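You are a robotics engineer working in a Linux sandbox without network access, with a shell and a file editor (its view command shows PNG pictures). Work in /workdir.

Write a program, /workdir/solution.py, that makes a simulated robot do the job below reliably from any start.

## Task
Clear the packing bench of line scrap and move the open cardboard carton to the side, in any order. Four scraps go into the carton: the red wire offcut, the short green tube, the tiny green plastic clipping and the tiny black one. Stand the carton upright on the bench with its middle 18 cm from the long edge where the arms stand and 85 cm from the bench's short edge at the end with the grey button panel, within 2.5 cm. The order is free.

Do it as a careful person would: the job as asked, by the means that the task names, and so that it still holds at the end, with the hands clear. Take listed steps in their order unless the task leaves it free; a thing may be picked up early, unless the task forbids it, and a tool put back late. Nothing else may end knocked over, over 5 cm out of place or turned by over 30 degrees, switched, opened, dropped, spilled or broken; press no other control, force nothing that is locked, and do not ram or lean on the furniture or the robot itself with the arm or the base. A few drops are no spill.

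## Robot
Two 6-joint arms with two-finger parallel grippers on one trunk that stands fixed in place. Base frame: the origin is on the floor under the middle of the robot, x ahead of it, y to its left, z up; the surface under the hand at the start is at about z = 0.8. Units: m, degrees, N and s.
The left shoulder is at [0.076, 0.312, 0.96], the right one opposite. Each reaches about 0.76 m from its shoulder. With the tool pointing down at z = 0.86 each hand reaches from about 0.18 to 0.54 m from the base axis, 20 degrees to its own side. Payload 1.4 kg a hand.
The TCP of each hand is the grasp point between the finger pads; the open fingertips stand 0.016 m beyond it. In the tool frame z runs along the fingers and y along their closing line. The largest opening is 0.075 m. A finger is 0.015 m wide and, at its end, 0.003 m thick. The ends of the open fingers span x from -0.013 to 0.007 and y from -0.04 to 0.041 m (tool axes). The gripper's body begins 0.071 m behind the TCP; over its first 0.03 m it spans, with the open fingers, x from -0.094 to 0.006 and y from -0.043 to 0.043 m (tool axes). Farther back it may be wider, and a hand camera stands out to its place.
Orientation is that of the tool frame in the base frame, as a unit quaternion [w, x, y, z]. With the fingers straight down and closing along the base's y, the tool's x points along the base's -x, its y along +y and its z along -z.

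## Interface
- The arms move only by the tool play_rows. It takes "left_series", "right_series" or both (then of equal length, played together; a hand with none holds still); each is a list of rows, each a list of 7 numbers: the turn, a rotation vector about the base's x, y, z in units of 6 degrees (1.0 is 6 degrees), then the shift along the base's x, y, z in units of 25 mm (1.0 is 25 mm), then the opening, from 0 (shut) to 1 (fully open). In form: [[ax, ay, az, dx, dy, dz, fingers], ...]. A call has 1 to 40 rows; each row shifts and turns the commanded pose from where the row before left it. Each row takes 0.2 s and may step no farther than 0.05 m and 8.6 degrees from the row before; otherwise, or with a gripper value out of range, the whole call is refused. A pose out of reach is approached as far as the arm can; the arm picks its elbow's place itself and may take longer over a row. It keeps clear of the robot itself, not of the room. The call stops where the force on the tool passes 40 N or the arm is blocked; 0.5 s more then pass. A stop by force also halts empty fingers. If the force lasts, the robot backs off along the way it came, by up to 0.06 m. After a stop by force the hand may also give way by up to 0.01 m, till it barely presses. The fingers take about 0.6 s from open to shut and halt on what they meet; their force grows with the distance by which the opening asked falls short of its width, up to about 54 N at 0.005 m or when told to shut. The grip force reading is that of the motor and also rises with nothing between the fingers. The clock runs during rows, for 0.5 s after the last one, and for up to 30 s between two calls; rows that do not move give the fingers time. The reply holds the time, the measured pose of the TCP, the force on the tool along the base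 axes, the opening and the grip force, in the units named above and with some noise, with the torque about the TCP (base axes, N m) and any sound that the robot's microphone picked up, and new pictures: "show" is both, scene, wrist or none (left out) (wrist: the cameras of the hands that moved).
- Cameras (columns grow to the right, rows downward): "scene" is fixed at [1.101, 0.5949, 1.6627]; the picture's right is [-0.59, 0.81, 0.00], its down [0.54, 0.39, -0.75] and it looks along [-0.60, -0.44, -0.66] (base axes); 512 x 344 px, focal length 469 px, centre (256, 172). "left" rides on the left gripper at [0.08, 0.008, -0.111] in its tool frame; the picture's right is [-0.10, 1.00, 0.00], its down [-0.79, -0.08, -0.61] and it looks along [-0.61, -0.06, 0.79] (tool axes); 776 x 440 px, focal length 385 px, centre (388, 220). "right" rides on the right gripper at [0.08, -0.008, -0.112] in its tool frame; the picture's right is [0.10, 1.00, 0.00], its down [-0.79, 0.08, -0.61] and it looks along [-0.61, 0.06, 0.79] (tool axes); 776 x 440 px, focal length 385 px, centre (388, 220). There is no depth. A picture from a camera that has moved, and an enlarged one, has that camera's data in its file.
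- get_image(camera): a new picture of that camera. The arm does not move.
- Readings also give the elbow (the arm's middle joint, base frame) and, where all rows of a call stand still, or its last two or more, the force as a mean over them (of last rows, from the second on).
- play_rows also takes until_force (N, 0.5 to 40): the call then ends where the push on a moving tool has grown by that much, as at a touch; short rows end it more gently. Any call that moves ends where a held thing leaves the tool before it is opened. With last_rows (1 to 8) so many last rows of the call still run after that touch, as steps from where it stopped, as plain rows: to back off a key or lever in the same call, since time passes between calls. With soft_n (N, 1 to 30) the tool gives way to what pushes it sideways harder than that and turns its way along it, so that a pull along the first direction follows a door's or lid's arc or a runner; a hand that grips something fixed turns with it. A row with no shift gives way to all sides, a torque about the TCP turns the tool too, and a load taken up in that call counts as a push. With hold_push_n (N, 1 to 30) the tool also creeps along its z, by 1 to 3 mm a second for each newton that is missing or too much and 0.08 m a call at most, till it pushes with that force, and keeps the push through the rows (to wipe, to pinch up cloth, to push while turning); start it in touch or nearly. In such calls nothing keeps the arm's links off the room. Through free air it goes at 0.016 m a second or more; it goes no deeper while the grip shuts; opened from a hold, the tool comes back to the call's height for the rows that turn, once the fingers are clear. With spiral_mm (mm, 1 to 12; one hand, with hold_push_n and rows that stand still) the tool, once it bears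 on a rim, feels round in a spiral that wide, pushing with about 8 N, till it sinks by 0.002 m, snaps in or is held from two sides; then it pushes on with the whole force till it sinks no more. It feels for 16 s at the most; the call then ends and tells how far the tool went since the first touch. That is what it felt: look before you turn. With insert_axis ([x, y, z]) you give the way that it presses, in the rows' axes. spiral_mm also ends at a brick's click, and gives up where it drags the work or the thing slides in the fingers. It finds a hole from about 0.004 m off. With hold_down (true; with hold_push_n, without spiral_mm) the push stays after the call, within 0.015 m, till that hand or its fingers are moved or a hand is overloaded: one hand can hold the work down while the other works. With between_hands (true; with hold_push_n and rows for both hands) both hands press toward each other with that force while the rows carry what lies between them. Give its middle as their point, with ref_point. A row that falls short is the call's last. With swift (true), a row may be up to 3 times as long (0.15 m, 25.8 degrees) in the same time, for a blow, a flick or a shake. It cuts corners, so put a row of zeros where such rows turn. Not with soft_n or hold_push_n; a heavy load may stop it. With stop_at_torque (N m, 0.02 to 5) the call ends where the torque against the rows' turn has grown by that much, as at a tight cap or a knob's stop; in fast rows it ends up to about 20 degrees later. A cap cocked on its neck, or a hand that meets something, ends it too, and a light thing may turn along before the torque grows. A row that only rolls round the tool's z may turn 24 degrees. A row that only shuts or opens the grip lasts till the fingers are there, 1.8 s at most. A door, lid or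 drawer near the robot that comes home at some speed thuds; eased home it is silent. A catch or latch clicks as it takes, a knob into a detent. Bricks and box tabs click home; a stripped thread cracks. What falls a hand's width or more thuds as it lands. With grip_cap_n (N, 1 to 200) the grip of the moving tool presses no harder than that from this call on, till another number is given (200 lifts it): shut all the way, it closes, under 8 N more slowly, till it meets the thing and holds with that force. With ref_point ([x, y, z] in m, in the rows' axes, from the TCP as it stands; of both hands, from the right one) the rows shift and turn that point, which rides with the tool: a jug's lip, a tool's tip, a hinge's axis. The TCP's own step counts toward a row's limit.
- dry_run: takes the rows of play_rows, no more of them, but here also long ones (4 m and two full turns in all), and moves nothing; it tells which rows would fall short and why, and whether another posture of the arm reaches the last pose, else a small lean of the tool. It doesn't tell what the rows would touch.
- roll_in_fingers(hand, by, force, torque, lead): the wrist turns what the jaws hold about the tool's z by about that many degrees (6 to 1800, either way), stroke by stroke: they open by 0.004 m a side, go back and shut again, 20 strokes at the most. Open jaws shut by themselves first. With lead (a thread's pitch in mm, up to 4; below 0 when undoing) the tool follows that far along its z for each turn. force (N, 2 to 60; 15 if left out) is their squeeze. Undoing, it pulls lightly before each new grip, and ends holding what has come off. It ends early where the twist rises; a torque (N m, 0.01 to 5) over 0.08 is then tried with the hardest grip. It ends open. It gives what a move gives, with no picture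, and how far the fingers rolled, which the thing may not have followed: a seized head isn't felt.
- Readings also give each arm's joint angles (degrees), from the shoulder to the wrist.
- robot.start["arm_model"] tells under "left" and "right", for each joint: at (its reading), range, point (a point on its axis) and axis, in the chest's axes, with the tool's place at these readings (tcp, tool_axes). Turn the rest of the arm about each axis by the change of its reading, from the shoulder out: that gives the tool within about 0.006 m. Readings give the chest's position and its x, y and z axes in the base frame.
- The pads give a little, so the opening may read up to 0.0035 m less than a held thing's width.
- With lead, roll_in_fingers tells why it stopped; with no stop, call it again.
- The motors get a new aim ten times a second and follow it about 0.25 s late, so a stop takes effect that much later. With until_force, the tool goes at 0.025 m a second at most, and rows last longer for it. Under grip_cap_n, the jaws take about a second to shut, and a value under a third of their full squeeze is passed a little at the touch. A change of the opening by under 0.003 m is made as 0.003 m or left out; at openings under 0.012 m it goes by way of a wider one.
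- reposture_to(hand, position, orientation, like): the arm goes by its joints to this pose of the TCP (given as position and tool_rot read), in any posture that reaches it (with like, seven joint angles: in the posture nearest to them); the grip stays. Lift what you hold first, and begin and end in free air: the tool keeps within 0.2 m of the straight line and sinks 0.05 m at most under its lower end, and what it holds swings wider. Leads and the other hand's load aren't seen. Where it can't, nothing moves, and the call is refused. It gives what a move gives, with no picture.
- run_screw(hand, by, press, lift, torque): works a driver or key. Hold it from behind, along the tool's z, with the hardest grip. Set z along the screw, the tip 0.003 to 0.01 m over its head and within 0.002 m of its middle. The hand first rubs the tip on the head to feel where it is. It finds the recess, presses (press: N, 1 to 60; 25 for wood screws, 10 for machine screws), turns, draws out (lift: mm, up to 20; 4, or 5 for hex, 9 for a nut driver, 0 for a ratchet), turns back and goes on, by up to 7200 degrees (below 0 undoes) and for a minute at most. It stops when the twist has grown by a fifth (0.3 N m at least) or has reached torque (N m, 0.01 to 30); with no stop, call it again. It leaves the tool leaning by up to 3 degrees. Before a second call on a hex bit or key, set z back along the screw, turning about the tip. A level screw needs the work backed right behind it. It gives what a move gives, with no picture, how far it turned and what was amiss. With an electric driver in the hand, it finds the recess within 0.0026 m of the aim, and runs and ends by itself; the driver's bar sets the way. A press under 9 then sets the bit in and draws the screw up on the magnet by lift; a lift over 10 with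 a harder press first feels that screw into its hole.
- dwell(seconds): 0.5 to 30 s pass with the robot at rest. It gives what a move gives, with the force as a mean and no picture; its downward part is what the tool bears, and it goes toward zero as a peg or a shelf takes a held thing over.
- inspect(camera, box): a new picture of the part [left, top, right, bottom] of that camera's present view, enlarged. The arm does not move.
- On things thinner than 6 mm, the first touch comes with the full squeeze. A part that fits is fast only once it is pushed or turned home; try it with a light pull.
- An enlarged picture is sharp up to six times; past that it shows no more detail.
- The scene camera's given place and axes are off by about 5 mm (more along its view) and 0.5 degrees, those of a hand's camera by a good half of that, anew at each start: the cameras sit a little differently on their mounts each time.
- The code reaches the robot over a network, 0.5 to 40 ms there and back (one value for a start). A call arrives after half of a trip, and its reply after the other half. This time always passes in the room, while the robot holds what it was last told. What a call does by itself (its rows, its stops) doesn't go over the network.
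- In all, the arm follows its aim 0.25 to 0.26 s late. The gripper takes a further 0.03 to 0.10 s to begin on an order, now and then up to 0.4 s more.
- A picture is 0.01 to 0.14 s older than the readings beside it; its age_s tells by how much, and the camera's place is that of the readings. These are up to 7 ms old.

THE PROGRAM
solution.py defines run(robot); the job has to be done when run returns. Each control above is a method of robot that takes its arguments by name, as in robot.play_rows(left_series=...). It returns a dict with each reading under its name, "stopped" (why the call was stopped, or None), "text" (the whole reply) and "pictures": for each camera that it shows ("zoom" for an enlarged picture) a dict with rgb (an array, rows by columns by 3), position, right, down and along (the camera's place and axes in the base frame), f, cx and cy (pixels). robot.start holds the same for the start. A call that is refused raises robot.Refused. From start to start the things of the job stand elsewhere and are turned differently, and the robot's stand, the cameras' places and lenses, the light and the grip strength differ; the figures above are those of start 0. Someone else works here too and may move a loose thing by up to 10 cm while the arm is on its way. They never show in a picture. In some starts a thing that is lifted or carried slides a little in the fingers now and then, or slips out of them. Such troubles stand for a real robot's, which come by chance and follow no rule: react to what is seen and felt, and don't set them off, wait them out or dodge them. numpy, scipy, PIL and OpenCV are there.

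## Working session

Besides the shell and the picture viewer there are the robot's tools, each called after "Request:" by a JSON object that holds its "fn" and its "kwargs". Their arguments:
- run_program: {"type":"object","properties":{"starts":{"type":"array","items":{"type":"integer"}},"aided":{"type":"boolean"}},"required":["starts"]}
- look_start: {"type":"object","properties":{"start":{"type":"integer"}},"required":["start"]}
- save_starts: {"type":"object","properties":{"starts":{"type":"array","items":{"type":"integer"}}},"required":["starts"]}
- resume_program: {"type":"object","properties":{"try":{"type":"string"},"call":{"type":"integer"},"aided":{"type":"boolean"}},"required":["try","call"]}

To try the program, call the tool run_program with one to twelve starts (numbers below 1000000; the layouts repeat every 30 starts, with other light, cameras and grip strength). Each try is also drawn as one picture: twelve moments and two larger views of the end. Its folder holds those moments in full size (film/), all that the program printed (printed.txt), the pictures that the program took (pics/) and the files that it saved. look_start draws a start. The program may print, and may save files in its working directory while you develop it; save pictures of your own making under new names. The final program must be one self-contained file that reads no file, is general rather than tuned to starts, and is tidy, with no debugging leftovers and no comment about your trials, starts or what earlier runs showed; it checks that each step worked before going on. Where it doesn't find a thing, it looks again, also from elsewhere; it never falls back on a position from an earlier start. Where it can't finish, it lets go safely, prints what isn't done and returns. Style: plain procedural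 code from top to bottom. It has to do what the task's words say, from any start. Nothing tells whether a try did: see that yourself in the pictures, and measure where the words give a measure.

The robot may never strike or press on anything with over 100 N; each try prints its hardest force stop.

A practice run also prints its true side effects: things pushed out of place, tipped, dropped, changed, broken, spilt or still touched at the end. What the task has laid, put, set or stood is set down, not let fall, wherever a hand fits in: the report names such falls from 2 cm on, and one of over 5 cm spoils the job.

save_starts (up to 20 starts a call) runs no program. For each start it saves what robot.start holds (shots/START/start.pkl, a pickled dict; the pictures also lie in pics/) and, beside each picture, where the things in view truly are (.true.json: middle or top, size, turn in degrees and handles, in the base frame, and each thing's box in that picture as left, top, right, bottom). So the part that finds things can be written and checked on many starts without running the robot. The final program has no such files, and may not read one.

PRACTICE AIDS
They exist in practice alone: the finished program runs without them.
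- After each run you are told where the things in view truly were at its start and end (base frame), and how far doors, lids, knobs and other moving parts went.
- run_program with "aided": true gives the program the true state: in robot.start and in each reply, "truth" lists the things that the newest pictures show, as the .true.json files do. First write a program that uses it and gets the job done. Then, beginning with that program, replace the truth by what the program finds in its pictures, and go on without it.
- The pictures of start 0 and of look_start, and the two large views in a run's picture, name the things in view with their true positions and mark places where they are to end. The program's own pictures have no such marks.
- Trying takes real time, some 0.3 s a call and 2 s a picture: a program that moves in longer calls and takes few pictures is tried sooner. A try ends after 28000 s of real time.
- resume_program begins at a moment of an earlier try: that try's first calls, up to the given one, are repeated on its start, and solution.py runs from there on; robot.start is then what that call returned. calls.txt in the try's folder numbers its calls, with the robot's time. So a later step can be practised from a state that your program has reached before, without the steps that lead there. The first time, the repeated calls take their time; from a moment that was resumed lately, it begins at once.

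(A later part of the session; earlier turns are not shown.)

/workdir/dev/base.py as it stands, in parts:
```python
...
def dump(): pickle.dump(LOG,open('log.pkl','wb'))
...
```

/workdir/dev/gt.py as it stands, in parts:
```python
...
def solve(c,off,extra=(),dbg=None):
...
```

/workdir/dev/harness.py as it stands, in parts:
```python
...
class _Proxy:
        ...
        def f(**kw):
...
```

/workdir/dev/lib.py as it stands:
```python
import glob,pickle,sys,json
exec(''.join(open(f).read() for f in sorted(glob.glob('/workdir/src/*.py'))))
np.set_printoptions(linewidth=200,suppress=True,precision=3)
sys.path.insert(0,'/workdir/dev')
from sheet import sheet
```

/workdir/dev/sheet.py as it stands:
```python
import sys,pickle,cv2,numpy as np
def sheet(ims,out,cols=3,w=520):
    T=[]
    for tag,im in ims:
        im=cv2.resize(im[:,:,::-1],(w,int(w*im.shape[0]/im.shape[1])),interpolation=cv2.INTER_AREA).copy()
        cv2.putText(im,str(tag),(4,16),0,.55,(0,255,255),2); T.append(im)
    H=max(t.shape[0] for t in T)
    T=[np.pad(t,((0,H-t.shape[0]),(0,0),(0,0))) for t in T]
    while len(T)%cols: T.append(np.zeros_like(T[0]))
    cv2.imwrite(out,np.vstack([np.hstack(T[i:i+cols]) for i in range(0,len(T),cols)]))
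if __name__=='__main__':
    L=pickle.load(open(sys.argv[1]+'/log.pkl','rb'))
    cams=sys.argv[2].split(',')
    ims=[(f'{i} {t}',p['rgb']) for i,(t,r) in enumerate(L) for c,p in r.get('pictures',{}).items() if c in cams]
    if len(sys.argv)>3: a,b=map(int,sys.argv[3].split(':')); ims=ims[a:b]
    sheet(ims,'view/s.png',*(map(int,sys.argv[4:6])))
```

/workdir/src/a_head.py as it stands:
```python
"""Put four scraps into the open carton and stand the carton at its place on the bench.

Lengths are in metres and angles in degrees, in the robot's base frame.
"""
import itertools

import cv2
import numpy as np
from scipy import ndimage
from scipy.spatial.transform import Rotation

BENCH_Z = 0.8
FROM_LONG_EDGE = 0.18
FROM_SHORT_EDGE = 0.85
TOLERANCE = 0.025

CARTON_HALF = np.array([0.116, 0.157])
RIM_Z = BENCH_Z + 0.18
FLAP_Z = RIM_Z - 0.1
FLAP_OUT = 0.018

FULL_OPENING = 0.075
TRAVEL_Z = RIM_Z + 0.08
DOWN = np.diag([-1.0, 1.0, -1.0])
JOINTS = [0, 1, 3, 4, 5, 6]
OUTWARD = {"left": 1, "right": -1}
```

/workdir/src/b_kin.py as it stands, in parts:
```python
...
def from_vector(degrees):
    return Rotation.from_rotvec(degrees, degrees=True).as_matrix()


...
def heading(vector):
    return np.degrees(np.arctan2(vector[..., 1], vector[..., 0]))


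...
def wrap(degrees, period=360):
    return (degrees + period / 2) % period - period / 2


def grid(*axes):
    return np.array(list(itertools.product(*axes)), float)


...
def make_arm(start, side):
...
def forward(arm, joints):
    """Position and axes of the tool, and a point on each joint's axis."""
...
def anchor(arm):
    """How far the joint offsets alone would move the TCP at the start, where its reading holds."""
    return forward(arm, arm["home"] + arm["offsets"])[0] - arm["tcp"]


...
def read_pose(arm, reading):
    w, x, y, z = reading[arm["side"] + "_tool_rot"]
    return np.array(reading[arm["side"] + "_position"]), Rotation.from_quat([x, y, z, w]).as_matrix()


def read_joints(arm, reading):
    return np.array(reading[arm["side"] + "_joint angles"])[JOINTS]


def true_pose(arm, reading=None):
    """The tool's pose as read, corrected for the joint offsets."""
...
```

View /workdir/view/s.png

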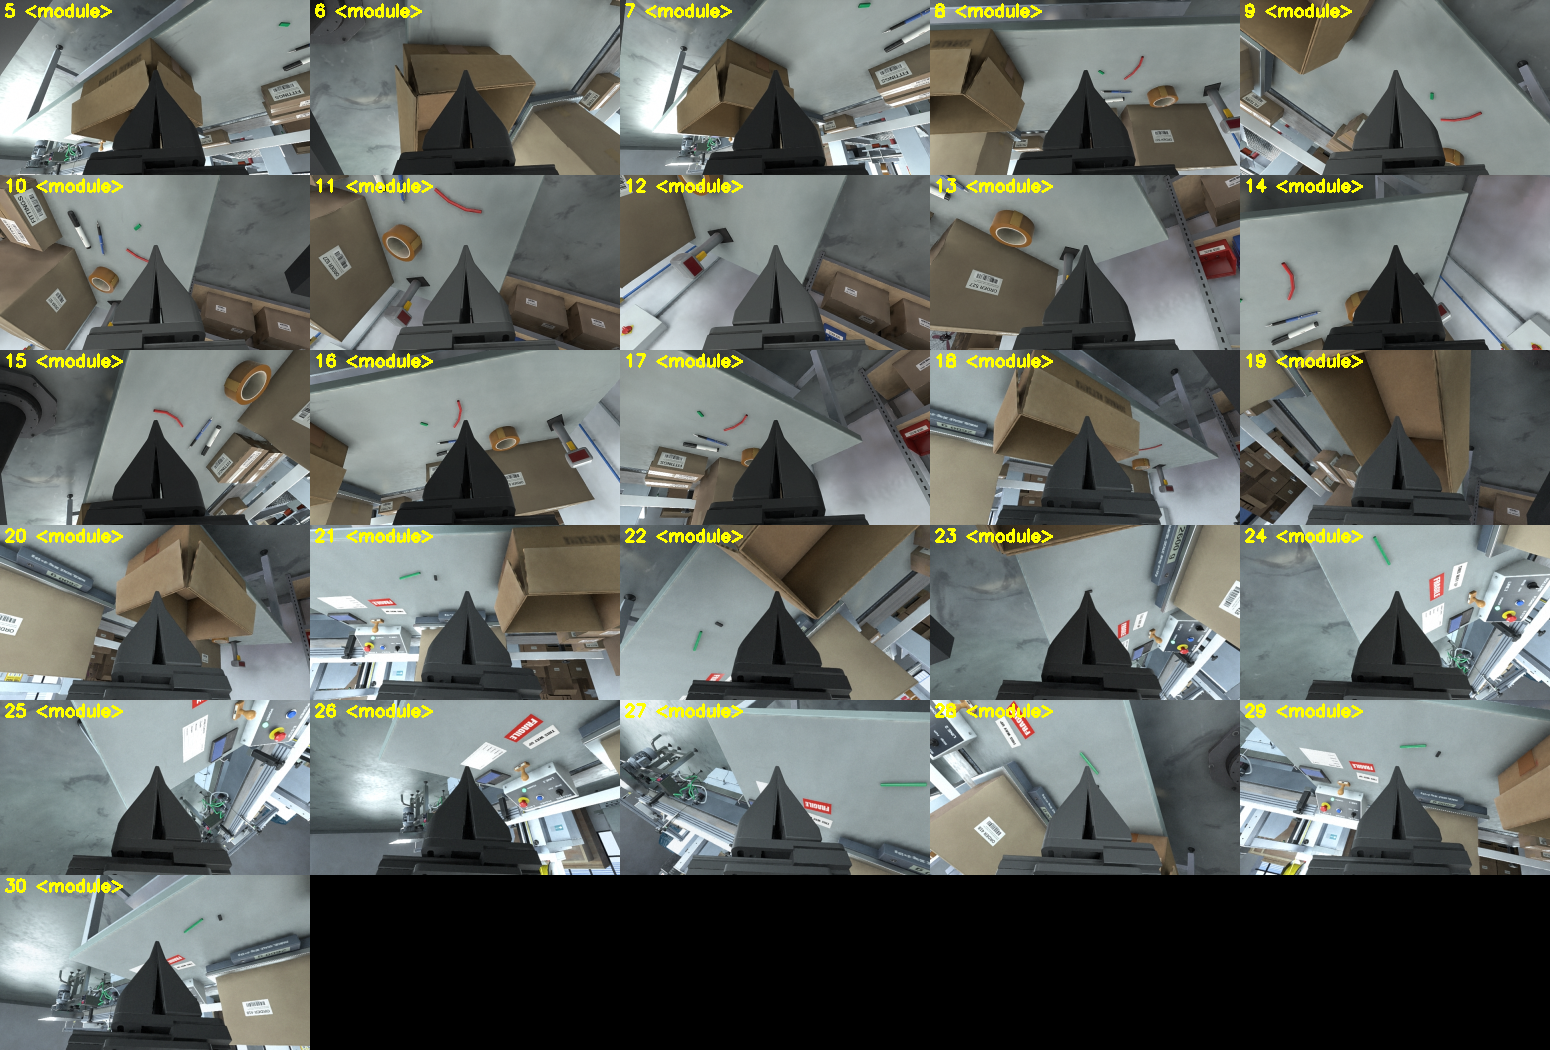

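```bash
cd /workdir; cat > src/d_view.py <<'E'

# ---------------------------------------------------------------- cameras

def make_view(picture):
    axes = np.array([picture["right"], picture["down"], picture["along"]]).T
    return {
        "rgb": picture["rgb"],
        "position": np.array(picture["position"]),
        "axes": Rotation.from_matrix(axes).as_matrix(),
        "f": picture["f"],
        "centre": np.array([picture["cx"], picture["cy"]]) - 0.5,
        "blind": np.zeros(picture["rgb"].shape[:2], bool),
    }


def project(view, points):
    """Pixels and depths of points."""
    local = (points - view["position"]) @ view["axes"]
    depth = local[..., 2]
    return view["f"] * local[..., :2] / np.maximum(depth, 1e-3)[..., None] + view["centre"], depth


def rays(view, pixels):
    """Unit rays through pixels, in the camera's own axes."""
    local = np.c_[(pixels - view["centre"]) / view["f"], np.ones(len(pixels))]
    return local / np.linalg.norm(local, axis=1, keepdims=True)


def outline_mask(view, points):
    """The pixels covered by the convex body round the points."""
    mask = np.zeros(view["blind"].shape, np.uint8)
    pixels, depth = project(view, points)
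    if depth.min() < 0.01:
        shares = np.linspace(0, 1, 20)[:, None, None, None]
        pixels, depth = project(view, (points + shares * (points[:, None] - points)).reshape(-1, 3))
    if (depth >= 0.01).sum() > 2:
        corners = np.round(pixels[depth >= 0.01] * 16).astype(np.int32)
        cv2.fillConvexPoly(mask, cv2.convexHull(corners), 1, shift=4)
    return mask > 0


def hand_parts(opening, margin):
    """Corners of the two fingers and of the gripper's body in the tool frame."""
    parts = []
    for sign in (1, -1):
        across = sign * (opening / 2 + np.array([[-margin, 0.004 + margin], [-margin, 0.024 + margin]]))
        parts.append(np.r_[grid([-0.007, 0.007 + margin], across[0], [0.016 + margin]),
                           grid([-0.094, 0.007 + margin], across[1], [-0.056])])
    half = max(0.05, opening / 2 + 0.024) + margin
    return parts + [grid([-0.094, 0.008 + margin], [-half, half], [-0.09, -0.056 + margin])]


def camera_pose(arm, reading):
    """Where the hand's camera truly was at a reading."""
    view = make_view(reading["pictures"][arm["side"]])
    read_position, read_axes, _ = forward(arm, read_joints(arm, reading))
    position, axes = true_pose(arm, reading)
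    on_tool = (view["position"] - read_pose(arm, reading)[0]) @ read_axes + arm["mount"][:3]
    return position + axes @ on_tool, axes @ read_axes.T @ view["axes"] @ from_vector(arm["mount"][3:])


def hand_view(arm, reading, margin=0.003):
    view = make_view(reading["pictures"][arm["side"]])
    view["position"], view["axes"] = camera_pose(arm, reading)
    position, axes = true_pose(arm, reading)
    for part in hand_parts(reading[arm["side"] + "_gripper_width"], margin):
        view["blind"] |= outline_mask(view, position + part @ axes.T)
    return view


def top_view(view, middle, half, scale, height):
    """The picture redrawn as a plan of a level plane: colours, what is seen, each pixel's place."""
    xs, ys = (np.arange(m - h, m + h, scale) for m, h in zip(middle, np.broadcast_to(half, 2)))
    places = np.stack([*np.meshgrid(xs, ys, indexing="ij"), np.full((len(xs), len(ys)), height)], axis=-1)
    pixels, depth = project(view, places)
    pixels = np.clip(pixels, -9, 9999).astype(np.float32)
    colours = cv2.remap(view["rgb"], pixels, None, cv2.INTER_LINEAR, borderMode=cv2.BORDER_REPLICATE)
    seen = cv2.remap(np.uint8(~view["blind"]), pixels, None, cv2.INTER_NEAREST) > 0
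    return colours, seen & (depth > 0.02), places[..., :2]


# ---------------------------------------------------------------- calibration

def match_features(views):
    """For the spots that two pictures share: both pictures' numbers and both pixels."""
    sift = cv2.SIFT_create(1500, contrastThreshold=0.015, enable_precise_upscale=True)
    features = []
    for view in views:
        grey = cv2.cvtColor(view["rgb"], cv2.COLOR_RGB2GRAY)
        spots, looks = sift.detectAndCompute(grey, np.uint8(~view["blind"]) * 255)
        features.append((np.array([spot.pt for spot in spots]), looks))
    matches = []
    for i, j in itertools.combinations(range(len(views)), 2):
        if min(len(features[i][0]), len(features[j][0])) < 2:
            continue
        best = {}
        for first, second in cv2.BFMatcher().knnMatch(features[i][1], features[j][1], k=2):
            if first.distance < min(0.75 * second.distance, best.get(first.trainIdx, (np.inf,))[0]):
                best[first.trainIdx] = first.distance, first.queryIdx
        matches += [[i, j, *features[i][0][a], *features[j][0][b]] for b, (_, a) in best.items()]
    matches = np.array(matches).reshape(-1, 6)
    return matches[np.linalg.norm(matches[:, 2:4] - matches[:, 4:], axis=1) > 15]


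def calibrate(arm, readings):
    """Fit the joint offsets and the camera's seat so that rays to one spot meet.

    Returns how many matched spots the fit explains to within a pixel.
    """
    views = [hand_view(arm, reading, margin=0.008) for reading in readings]
    matches = match_features(views)
    one, two = matches[:, :2].T.astype(int)
    rays_one, rays_two = rays(views[0], matches[:, 2:4]), rays(views[0], matches[:, 4:])
    spread = np.array([0.4, 0.4, 0.5, 3, 3, 3] + [0.003] * 3 + [0.25] * 3)

    def misses(guess):
        arm["offsets"], arm["mount"] = np.split(guess * spread, 2)
        positions, axes = map(np.array, zip(*[camera_pose(arm, reading) for reading in readings]))
        a = np.einsum("nij,nj->ni", axes[one], rays_one)
        b = np.einsum("nij,nj->ni", axes[two], rays_two)
        baseline = positions[two] - positions[one]
        normal_a, normal_b = np.cross(baseline, a), np.cross(baseline, b)
        size = np.sqrt((normal_a ** 2).sum(axis=1) + (normal_b ** 2).sum(axis=1) + 1e-12)
        return views[0]["f"] * (normal_a * b).sum(axis=1) / size

    pair = one * len(views) + two
    guess = np.zeros(12)
    for width in (30, 20, 12, 8, 5, 3, 2, 1.5, 1.5, 1.5):
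        miss = misses(guess)
        slopes = np.array([misses(guess + 0.01 * step) - miss for step in np.eye(12)]).T / 0.01
        trust = 1 / (1 + (miss / width) ** 2) ** 2
        weight = trust / width ** 2 / (1 + np.bincount(pair, trust)[pair] / 15)
        normal = slopes.T @ (slopes * weight[:, None]) + np.eye(12)
        guess -= np.linalg.solve(normal, slopes.T @ (weight * miss) + guess)
    return int((np.abs(misses(guess)) < 1).sum())

E
cat > src/f_scrap.py <<'E'

# ---------------------------------------------------------------- finding the scraps

def colour_masks(colours):
    """Red, green and black pixels of a plan, and those as plain as their surroundings."""
    light = np.log(cv2.GaussianBlur(colours, (0, 0), 0.8) + 12.0)
    ground = cv2.medianBlur(cv2.resize(colours, None, fx=0.5, fy=0.5, interpolation=cv2.INTER_AREA), 25)
    red, green, blue = np.moveaxis(light - np.log(cv2.resize(ground, colours.shape[1::-1]) + 12.0), -1, 0)
    masks = {
        "red": red - green > 0.35,
        "green": (green - red > 0.3) & (green - blue > 0.05),
        "black": (np.maximum(red, green) < -0.45) & (np.abs(red - green) < 0.35),
    }
    plain = (np.abs(green + 0.08) < 0.26) & (np.abs(red - green) < 0.12) & (np.abs(blue - green) < 0.15)
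    return masks, plain


def principal_axis(points):
    return np.linalg.eigh(np.cov(points.T))[1][:, 1]


def spot_scraps(view, middle, half, height=BENCH_Z):
    """The scraps that a picture shows whole on a level surface, each with its grasp point and heading."""
    scale = 0.001
    colours, seen, places = top_view(view, middle, half, scale, height + 0.004)
    rise = view["position"][2] - height
    seen &= np.linalg.norm(places - view["position"][:2], axis=-1) < 2.2 * rise
    masks, plain = colour_masks(colours)
    found = []
    for colour, mask in masks.items():
        labels, _ = ndimage.label(mask & seen, np.ones((3, 3)))
        for number, box in enumerate(ndimage.find_objects(labels), 1):
            box = tuple(slice(max(0, part.start - 12), part.stop + 12) for part in box)
            blob = labels[box] == number
            if not 120 < blob.sum() < 3000:
                continue
            gap = ndimage.distance_transform_edt(~blob)
            ring = (gap > 4) & (gap < 10) & seen[box]
            if not seen[box][gap < 2.5].all() or ring.sum() < 50 or plain[box][ring].mean() < 0.7:
                continue
            points = places[box][blob]
            axis = principal_axis(points)
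            along = points @ axis
            length = np.ptp(along)
            thickness = blob.sum() * scale ** 2 / length
            core = points[np.abs(along - (along.min() + along.max()) / 2) < 0.02]
            for name, kind in SCRAPS.items():
                if kind["colour"] == colour and 0.75 * kind["length"] < length < kind["length"] + 0.016 \
                        and 0.005 < thickness < 0.018:
                    found.append({"name": name, "at": core.mean(axis=0), "heading": heading(principal_axis(core)),
                                  "length": length, "thickness": thickness, "plain": plain[box][ring].mean()})
    return found

E
python3 - <<'E'
s=open('/workdir/src/a_head.py').read()
s=s.replace('FULL_OPENING =','''SCRAPS = {
    "red wire": {"colour": "red", "length": 0.123},
    "green tube": {"colour": "green", "length": 0.08},
    "green clipping": {"colour": "green", "length": 0.025},
    "black clipping": {"colour": "black", "length": 0.025},
}

FULL_OPENING =''',1)
open('/workdir/src/a_head.py','w').write(s)
E
cat >> dev/lib.py <<'E'
def truth_of(L):
    T={}
    for t,r in L:
        for x in r.get('truth',[]):
            n=x['name']; c=x.get('centre')
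            if n.startswith('red'): T['red wire']=x
            elif n.startswith('green'): T['green tube']=x
            elif n.startswith('plastic'): T['green clipping' if c[1]>-.1 else 'black clipping']=x
            elif n.startswith('open'): T['carton']=x
            elif n=='pen': T['off']=np.array(c[:2])-[.63,.5]
    return T
def survey_of(d):
    L=pickle.load(open(d+'/log.pkl','rb')); out={}
    for side in('left','right'):
        arm=make_arm(L[0][1],side); R=[r for t,r in L[1:] if side in r.get('pictures',{}) and 'scene' not in r['pictures']][:13]
        out[side]=(arm,R)
    return L,out
E
cat > dev/t1.py <<'E'
exec(open('dev/lib.py').read())
import time
np.set_printoptions(precision=1)
for d in sys.argv[1:]:
    L,S=survey_of(d); T=truth_of(L); cal={}
    for side,(arm,R) in S.items():
        t=time.time(); n=calibrate(arm,R); t1=time.time(); cal[side]=(arm['offsets'],arm['mount'])
        F=[f for r in R for f in spot_scraps(hand_view(arm,r),[.52,.4*OUTWARD[side]],[.28,.42])]
        print(d[5:],side,n,arm['offsets'],arm['mount']*[1e3,1e3,1e3,1,1,1],'%.1f %.1f'%(t1-t,time.time()-t1))
        for k in SCRAPS:
            e=np.array([[*(f['at']-T[k]['centre'][:2])*1e3,wrap(f['heading']-T[k]['yaw'],180),f['length']*1e3,f['thickness']*1e3] for f in F if f['name']==k]).reshape(-1,5)
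            ok=np.hypot(e[:,0],e[:,1])<30
            if len(e): print('    ',k,ok.sum(),np.median(e[ok],0) if ok.any() else '',e[ok,:3].std(0) if ok.any() else '','false',e[~ok,:2].round().tolist())
    pickle.dump(cal,open(d+'/cal.pkl','wb'))
E
export OMP_NUM_THREADS=1; python3 dev/t1.py runs/007_start{2,7,9,13,18} > /tmp/o & python3 dev/t1.py runs/007_start{21,24,25,26,28}; wait; cat /tmp/o
```

```text
007_start21 left 184 [ 0.   0.4  0.2 -0.7  1.8 -1.5] [ 1.4 -1.1 -2.3 -0.2  0.   0.1] 1.6 1.0
     red wire 3 [  6.5  -7.5   5.9 123.2   8.4] [1.  0.4 0.3] false []
     green clipping 7 [ 0.3  0.5  1.5 24.8 10.9] [1.8 2.2 5.1] false []
     black clipping 0   false [[70.0, 918.0], [69.0, 914.0], [71.0, 917.0]]
007_start21 right 759 [-0.   0.8  0.4 -1.6  0.8 -0.3] [ 4.2 -1.3 -4.8 -0.3 -0.   0. ] 2.1 0.9
     green tube 5 [-0.  -0.6  0.1 81.9  9.1] [0.4 1.  0.3] false []
     black clipping 7 [-4.3 -0.4 -1.6 27.2 10.9] [1.7 2.  1.3] false [[155.0, 198.0], [158.0, 194.0], [104.0, -231.0], [204.0, -372.0], [111.0, -489.0], [113.0, -492.0], [112.0, -490.0], [111.0, -490.0]]
007_start24 left 442 [ 0.   0.5  0.1 -0.5  1.5  0.1] [ 1.5  0.9 -6.1 -0.  -0.  -0. ] 1.9 0.9
     red wire 5 [ -1.9  -2.2   4.9 123.4   9.9] [1.4 1.1 0.3] false []
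     green clipping 6 [ 1.9  3.8 -0.  26.3  9.3] [0.7 1.8 2.6] false []
     black clipping 0   false [[-196.0, 460.0], [229.0, 1016.0], [-70.0, 737.0], [225.0, 1017.0], [229.0, 1007.0], [228.0, 1014.0]]
007_start24 right 1075 [ 0.   0.7  0.4 -3.5 -0.8  1.7] [ 2.  -1.6 -5.9 -0.3  0.2  0.2] 2.3 0.9
     green tube 4 [ 5.1 -2.   0.6 84.4  7.7] [0.6 1.2 0.3] false []
     black clipping 6 [ 2.7 -2.   0.3 26.7 10.1] [0.7 1.2 0.8] false [[316.0, 286.0], [263.0, -145.0], [261.0, -144.0], [263.0, -142.0]]
007_start25 left 403 [ 0.   0.6  0.4 -1.2  0.  -2.2] [ 1.4  0.1 -1.  -0.5  0.2  0.2] 2.1 1.0
     red wire 3 [  6.9  -1.8   5.7 124.4   8.3] [1.  2.4 0.3] false []
     green clipping 5 [ 3.3  4.3  2.7 26.  10.7] [0.6 0.6 1.4] false []
     black clipping 0   false [[-289.0, 469.0], [-283.0, 430.0], [55.0, 707.0], [135.0, 1093.0], [128.0, 1082.0], [131.0, 1086.0]]
007_start25 right 576 [ 0.   0.6  0.5  2.4 -1.3  2.6] [ 0.7 -1.   0.4 -0.2  0.3  0.3] 2.0 0.8
     green tube 5 [ 1.3 -0.5  0.1 79.8 10.7] [0.7 4.1 0.2] false []
     black clipping 6 [-0.6 -0.2  2.  26.5 11.9] [1.2 2.  1.4] false [[210.0, 373.0], [216.0, 371.0], [163.0, -68.0]]
007_start26 left 485 [ 0.   0.   0.5 -3.1 -0.5  2. ] [-2.7  0.8  0.1 -0.5 -0.  -0.1] 2.2 0.9
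     red wire 5 [ -2.1   7.6   4.8 126.6   8.2] [0.4 1.6 0.3] false []
     green clipping 5 [ 1.7  0.  -1.4 24.6 11.2] [0.6 0.7 2.4] false []
     black clipping 0   false [[-108.0, 382.0], [162.0, 473.0], [290.0, 930.0], [284.0, 929.0], [286.0, 923.0], [287.0, 920.0], [289.0, 926.0]]
007_start26 right 594 [-0.   0.8  0.6  0.7 -0.3 -1. ] [ 2.  -3.3 -2.5 -0.1 -0.3 -0.2] 1.7 0.9
     green tube 6 [ 2.6 -2.2  0.4 81.6  9.7] [0.9 1.1 0.2] false []
     black clipping 6 [ 1.7 -1.6 -0.1 26.2 10.9] [0.8 1.3 1.5] false [[371.0, 207.0], [277.0, 351.0], [-103.0, 385.0], [371.0, 288.0], [279.0, 306.0], [374.0, 205.0], [418.0, 194.0], [320.0, -226.0], [318.0, -227.0], [319.0, -225.0]]
007_start28 left 458 [ 0.   0.7  0.3 -2.6 -0.5 -0.9] [ 0.8 -0.4 -5.6 -0.1  0.1  0.1] 1.8 0.7
     red wire 4 [  4.6   3.1   5.2 125.1   8.4] [1.  0.6 0.2] false []
     green clipping 5 [ 0.2 -4.1  4.5 26.  11. ] [0.7 0.8 1.9] false []
     black clipping 0   false [[-241.0, 453.0], [-97.0, 517.0], [191.0, 1002.0], [187.0, 1004.0], [189.0, 995.0], [190.0, 1001.0], [220.0, 877.0]]
007_start28 right 999 [ 0.   1.1  0.4 -0.5 -2.3  1.7] [ 0.  -0.6 -3.  -0.5  0.1  0.1] 2.0 0.8
     green tube 6 [ 2.1 -2.1  1.3 80.7  9.2] [0.7 1.2 0.3] false []
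     black clipping 5 [-0.6  0.3  1.7 25.7  9.9] [1.2 2.2 0.4] false [[115.0, 447.0], [269.0, 286.0], [73.0, 413.0], [271.0, 286.0], [73.0, 374.0], [274.0, 280.0], [220.0, -144.0]]
007_start2 left 438 [-0.   0.5  0.2 -0.6 -0.6 -0.5] [-2.3 -1.2 -0.9 -0.  -0.1 -0.1] 2.0 0.9
     red wire 3 [  7.3   1.7   4.4 121.   11.3] [0.3 1.1 0.5] false []
     green clipping 5 [-2.   1.2 -1.9 24.7 11.7] [1.3 1.6 2.3] false []
     black clipping 0   false [[101.0, 689.0], [-266.0, 549.0], [221.0, 1092.0], [101.0, 716.0], [223.0, 1092.0], [223.0, 1091.0], [139.0, 1247.0], [220.0, 1088.0], [225.0, 996.0], [227.0, 968.0]]
007_start2 right 803 [ 0.   0.8  0.6  0.6 -1.1  2. ] [-0.6 -2.8 -2.5 -0.6 -0.   0. ] 2.1 0.9
     green tube 5 [-0.9 -1.5  0.6 79.2  8.7] [1.  0.9 0.3] false []
     black clipping 6 [-1.  -1.9  0.7 24.4 11. ] [1.1 1.  1.4] false [[-268.0, 551.0], [109.0, 559.0], [-174.0, 75.0], [102.0, 528.0]]
007_start7 left 361 [ 0.   0.2  0.4 -1.3 -1.  -3.4] [ 0.3  0.3  0.2 -0.2 -0.1 -0. ] 1.8 0.9
     red wire 3 [  4.1  -8.3   4.5 123.1   8.3] [0.4 0.2 0.3] false []
     green clipping 5 [ 1.  -1.3  1.6 27.5  9.9] [0.7 2.3 2.2] false []
     black clipping 0   false [[217.0, 1004.0], [-175.0, 1111.0], [215.0, 1006.0], [210.0, 1000.0], [214.0, 1001.0], [214.0, 998.0], [212.0, 1002.0], [214.0, 1003.0]]
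007_start7 right 418 [ 0.   0.6  0.2  1.1  2.  -0.3] [ 3.  -1.4 -0.7 -0.2 -0.2 -0.1] 1.8 0.9
     green tube 5 [ 2.   0.5 -0.9 81.8  8.8] [1.5 1.5 0.1] false []
     black clipping 5 [ 2.9 -2.2  0.3 27.4 11.8] [1.  1.3 1.3] false [[306.0, 289.0]]
007_start9 left 280 [0.  0.4 0.2 5.6 0.7 0.3] [ 0.1 -0.6 -0.7 -0.1  0.1  0.1] 1.5 1.0
     red wire 4 [  6.4  24.4   4.9 127.6   9.2] [2.  1.5 0.2] false []
     green clipping 7 [ 3.  15.5 -2.7 27.  10.9] [1.2 1.5 1.9] false []
     black clipping 0   false [[-242.0, 421.0], [-110.0, 414.0], [218.0, 938.0], [-173.0, 886.0], [63.0, 421.0], [218.0, 942.0], [128.0, 1096.0], [217.0, 932.0], [223.0, 927.0], [130.0, 1099.0], [220.0, 933.0]]
007_start9 right 592 [ 0.   0.9  0.5 -0.6 -0.9  3.9] [-2.  -1.7 -2.7 -0.2 -0.   0.1] 2.1 0.8
     green tube 5 [-0.  -2.9  0.3 81.6 10. ] [0.3 0.6 0.6] false []
     black clipping 4 [-1.7 -1.1 -0.5 27.3  9.6] [0.7 1.9 0.8] false [[61.0, 255.0], [-249.0, 422.0], [244.0, -228.0], [243.0, -230.0], [244.0, -229.0]]
007_start13 left 227 [ 0.   0.5  0.2  2.9 -1.4 -2.3] [-0.2 -2.4 -1.5 -0.  -0.1 -0. ] 1.4 0.9
     red wire 5 [ -1.   -8.2   4.7 126.5   9.1] [1.1 0.7 0.3] false []
     green clipping 6 [ 0.5 -2.5 -3.5 27.1 12. ] [0.8 1.7 1. ] false []
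     black clipping 0   false [[-114.0, 428.0], [315.0, 933.0], [-76.0, 1112.0], [313.0, 922.0], [311.0, 929.0]]
007_start13 right 854 [-0.   0.5  0.3 -1.8  0.1  0.4] [ 3.8 -1.9 -5.9 -0.3 -0.1 -0. ] 2.1 0.9
     green tube 5 [-0.1 -1.6  0.2 80.2  9.1] [0.4 0.9 0.2] false []
     black clipping 6 [-0.6 -0.7 -1.2 25.  10.7] [0.3 1.3 0.8] false [[366.0, 270.0], [341.0, -220.0], [342.0, -219.0], [391.0, 220.0]]
007_start18 left 279 [-0.   0.1  0.3  0.5 -0.  -1.3] [ 3.2  1.4 -2.  -0.2  0.   0. ] 1.8 0.7
     red wire 4 [  3.6  12.2   5.7 124.5   8.6] [2.3 2.4 0.2] false []
     green clipping 4 [ 3.   3.3 -2.4 27.2 10.1] [0.6 0.7 1.4] false []
     black clipping 0   false [[-224.0, 518.0], [-220.0, 486.0], [-121.0, 642.0], [113.0, 1259.0], [205.0, 1099.0], [64.0, 709.0], [200.0, 1106.0], [199.0, 1100.0], [115.0, 1256.0], [203.0, 1086.0], [115.0, 1258.0], [206.0, 1096.0]]
007_start18 right 448 [-0.   0.7  0.2 -0.6  2.3 -2. ] [ 1.6 -1.1 -2.6 -0.1  0.1  0.1] 1.5 0.8
     green tube 5 [-0.5 -0.7 -0.7 83.6  8.3] [0.7 1.5 0.3] false []
     black clipping 6 [-3.3 -0.6 -1.  26.7 11.1] [1.3 1.9 1. ] false [[284.0, 371.0], [294.0, 484.0], [287.0, 366.0], [238.0, -316.0], [241.0, -316.0], [242.0, -317.0], [225.0, -64.0], [239.0, -318.0]]
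```

```bash
cd /workdir; python3 - <<'E'
s=open('/workdir/src/b_kin.py').read()
s=s.replace('''    """How far the joint offsets alone would move the TCP at the start, where its reading holds."""
    return forward(arm, arm["home"] + arm["offsets"])[0] - arm["tcp"]''','''    """How far the joint offsets alone would move the TCP straight ahead, where its reading holds."""
    ahead = arm["home"] * [0, 1, 1, 1, 1, 0]
    return forward(arm, ahead + arm["offsets"])[0] - forward(arm, ahead)[0]''')
open('/workdir/src/b_kin.py','w').write(s)
E
cat > dev/t2.py <<'E'
exec(open('dev/lib.py').read())
np.set_printoptions(precision=1)
tr=[];fa=[]
for d in sys.argv[1:]:
    L,S=survey_of(d); T=truth_of(L); cal=pickle.load(open(d+'/cal.pkl','rb'))
    for side,(arm,R) in S.items():
        arm['offsets'],arm['mount']=cal[side]; V=[hand_view(arm,r) for r in R]
        F=[(f,v) for v in V for f in spot_scraps(v,[.52,.4*OUTWARD[side]],[.28,.42])]
        k='green clipping' if side=='left' else 'black clipping'; M=np.zeros((3,3));b=np.zeros(3)
        for f,v in F:
            if f['name']==k and np.linalg.norm(f['at']-T[k]['centre'][:2])<.03:
                u=np.r_[f['at'],.804]-v['position'];u/=np.linalg.norm(u);m=np.eye(3)-np.outer(u,u);M+=m;b+=m@v['position']; tr.append([f['length']*1e3,f['thickness']*1e3,f['plain']*100])
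            elif f['name']=='black clipping' and f['at'][0]>.32+T['off'][0]:
                fa.append([*(f['at']-T['off'])*100,f['length']*1e3,f['thickness']*1e3,f['plain']*100])
        mx=np.percentile([v['rgb'].mean(2) for v in V],70,axis=0)[120:220,350:430]
        dk=mx<(np.percentile(mx,5)+np.percentile(mx,80))/2
        row=np.argmax(dk.sum(1)>=3); col=np.nonzero(dk[row+2])[0].mean()
        p,A=true_pose(arm,R[0]); pr=project(V[0],p+A@[.006,0,.016])[0]
        print(d[9:],side,'clip err',(np.linalg.solve(M,b)-T[k]['centre'])*1e3,'apex seen-pred',np.array([col+350,row+120])-pr)
tr=np.array(tr);fa=np.array(fa); print(np.percentile(tr,[0,5,50,95,100],axis=0))
fa=fa[(fa[:,2]<33)&(fa[:,3]<14.5)]
print(fa[np.lexsort(fa[:,:2].round(-1).T)].round().astype(int).tolist())
E
python3 dev/t2.py runs/007_start*
```

```text
start13 left clip err [ 2.8 -4.1 -1.3] apex seen-pred [-7.4  5. ]
start13 right clip err [ 0.  -0.9 -0.3] apex seen-pred [0.5 1.1]
start18 left clip err [3.3 1.2 1. ] apex seen-pred [-0.2  5.9]
start18 right clip err [-0.1 -1.  -2.2] apex seen-pred [2.1 2.4]
start2 left clip err [ 1.8  2.2 -2.3] apex seen-pred [-1.3  1.6]
start2 right clip err [ 0.5 -2.5 -0. ] apex seen-pred [0.2 2.4]
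start21 left clip err [-0.1  1.5 -2.4] apex seen-pred [-8.1  0.7]
start21 right clip err [ 2.8  0.2 -4.6] apex seen-pred [1.6 0.9]
start24 left clip err [ 4.3  4.3 -1.3] apex seen-pred [5.9 5.9]
start24 right clip err [ 2.1 -1.6  1.6] apex seen-pred [1.5 3. ]
start25 left clip err [2.3 3.5 1.9] apex seen-pred [-1.4  1.2]
start25 right clip err [ 3.6 -0.6 -2.6] apex seen-pred [-0.2  4.1]
start26 left clip err [ 1.8 -0.   0.7] apex seen-pred [4.  0.5]
start26 right clip err [ 1.2 -1.1  2.3] apex seen-pred [-1.   6.6]
start28 left clip err [ 1.4  0.6 -0.3] apex seen-pred [-1.   3.8]
start28 right clip err [ 4.7 -1.1 -4.1] apex seen-pred [-2.8 -0.9]
start7 left clip err [ 5.9 -0.5 -3.3] apex seen-pred [-4.4  3. ]
start7 right clip err [ 2.5 -2.   1. ] apex seen-pred [-3.1  7.1]
start9 left clip err [4.7 2.1 1.2] apex seen-pred [6.4 5.1]
start9 right clip err [ 3.1 -1.8 -3.5] apex seen-pred [-0.8  3.9]
[[ 20.    8.3  77.4]
 [ 23.6   9.2 100. ]
 [ 26.1  10.8 100. ]
 [ 27.9  13.2 100. ]
 [ 28.7  14.2 100. ]]
[[74, -86, 30, 8, 99], [74, -86, 24, 9, 99], [74, -86, 31, 7, 76], [73, -61, 19, 10, 86], [73, -61, 19, 10, 91], [72, -61, 20, 10, 80], [73, -60, 20, 9, 89], [73, -61, 20, 11, 82], [73, -61, 20, 11, 77], [73, -60, 19, 10, 86], [73, -60, 20, 10, 82], [73, -61, 21, 10, 74], [73, -61, 20, 12, 71], [73, -61, 20, 11, 81], [73, -60, 20, 11, 75], [73, -60, 20, 8, 89], [72, -60, 19, 9, 82], [73, -60, 20, 10, 85], [78, -17, 27, 7, 99], [79, -18, 23, 5, 87], [78, -17, 23, 8, 91], [78, -18, 21, 7, 90], [79, -18, 21, 8, 90], [78, -16, 19, 10, 95], [78, -17, 21, 7, 93], [78, -17, 26, 10, 95], [83, -19, 31, 6, 85], [78, -17, 23, 9, 93], [78, -17, 29, 9, 98], [78, -18, 21, 8, 89], [54, -12, 28, 8, 83], [58, -8, 24, 8, 94], [69, -7, 25, 8, 83], [75, -12, 20, 7, 99], [79, -6, 21, 6, 96], [78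, -9, 25, 6, 99], [58, 1, 33, 6, 92], [57, -2, 23, 8, 100], [62, -1, 24, 8, 100], [58, -5, 21, 8, 90], [69, -3, 23, 7, 82], [38, 10, 30, 9, 83], [41, 6, 31, 9, 87], [57, 14, 25, 8, 83], [56, 16, 22, 6, 94], [57, 17, 23, 7, 81], [62, 17, 22, 6, 81], [79, 34, 20, 6, 98], [69, 42, 24, 8, 85], [73, 42, 20, 8, 95], [73, 42, 24, 6, 85], [70, 54, 28, 10, 78], [70, 54, 26, 7, 70], [70, 54, 23, 9, 82], [69, 55, 26, 7, 100], [69, 55, 25, 5, 94], [69, 55, 21, 7, 83], [69, 54, 26, 7, 95], [69, 45, 22, 10, 83], [69, 54, 24, 8, 81], [70, 55, 25, 8, 76], [69, 55, 24, 8, 76], [70, 55, 22, 7, 75], [70, 55, 24, 6, 79], [70, 54, 25, 9, 79], [70, 54, 21, 10, 81], [70, 55, 28, 6, 79], [70, 54, 23, 9, 77], [70, 55, 26, 6, 76], [70, 54, 26, 8, 82], [70, 54, 23, 8, 78], [70, 54, 22, 7, 86], [70, 55, 27, 9, 77], [71, 54, 27, 11, 79], [70, 55, 26, 7, 73], [70, 56, 30, 5, 81], [70, 55, 24, 6, 79], [70, 55, 32, 7, 80], [70, 55, 33, 5, 73], [69, 55, 25, 6, 71], [70, 55, 27, 7, 75], [70, 56, 30, 6, 77], [61, 71, 31, 6, 80], [61, 71, 26, 6, 84], [61, 71, 33, 6, 94], [61, 70, 28, 5, 93], [61, 71, 27, 6, 91], [61, 71, 28, 6, 91]]
```

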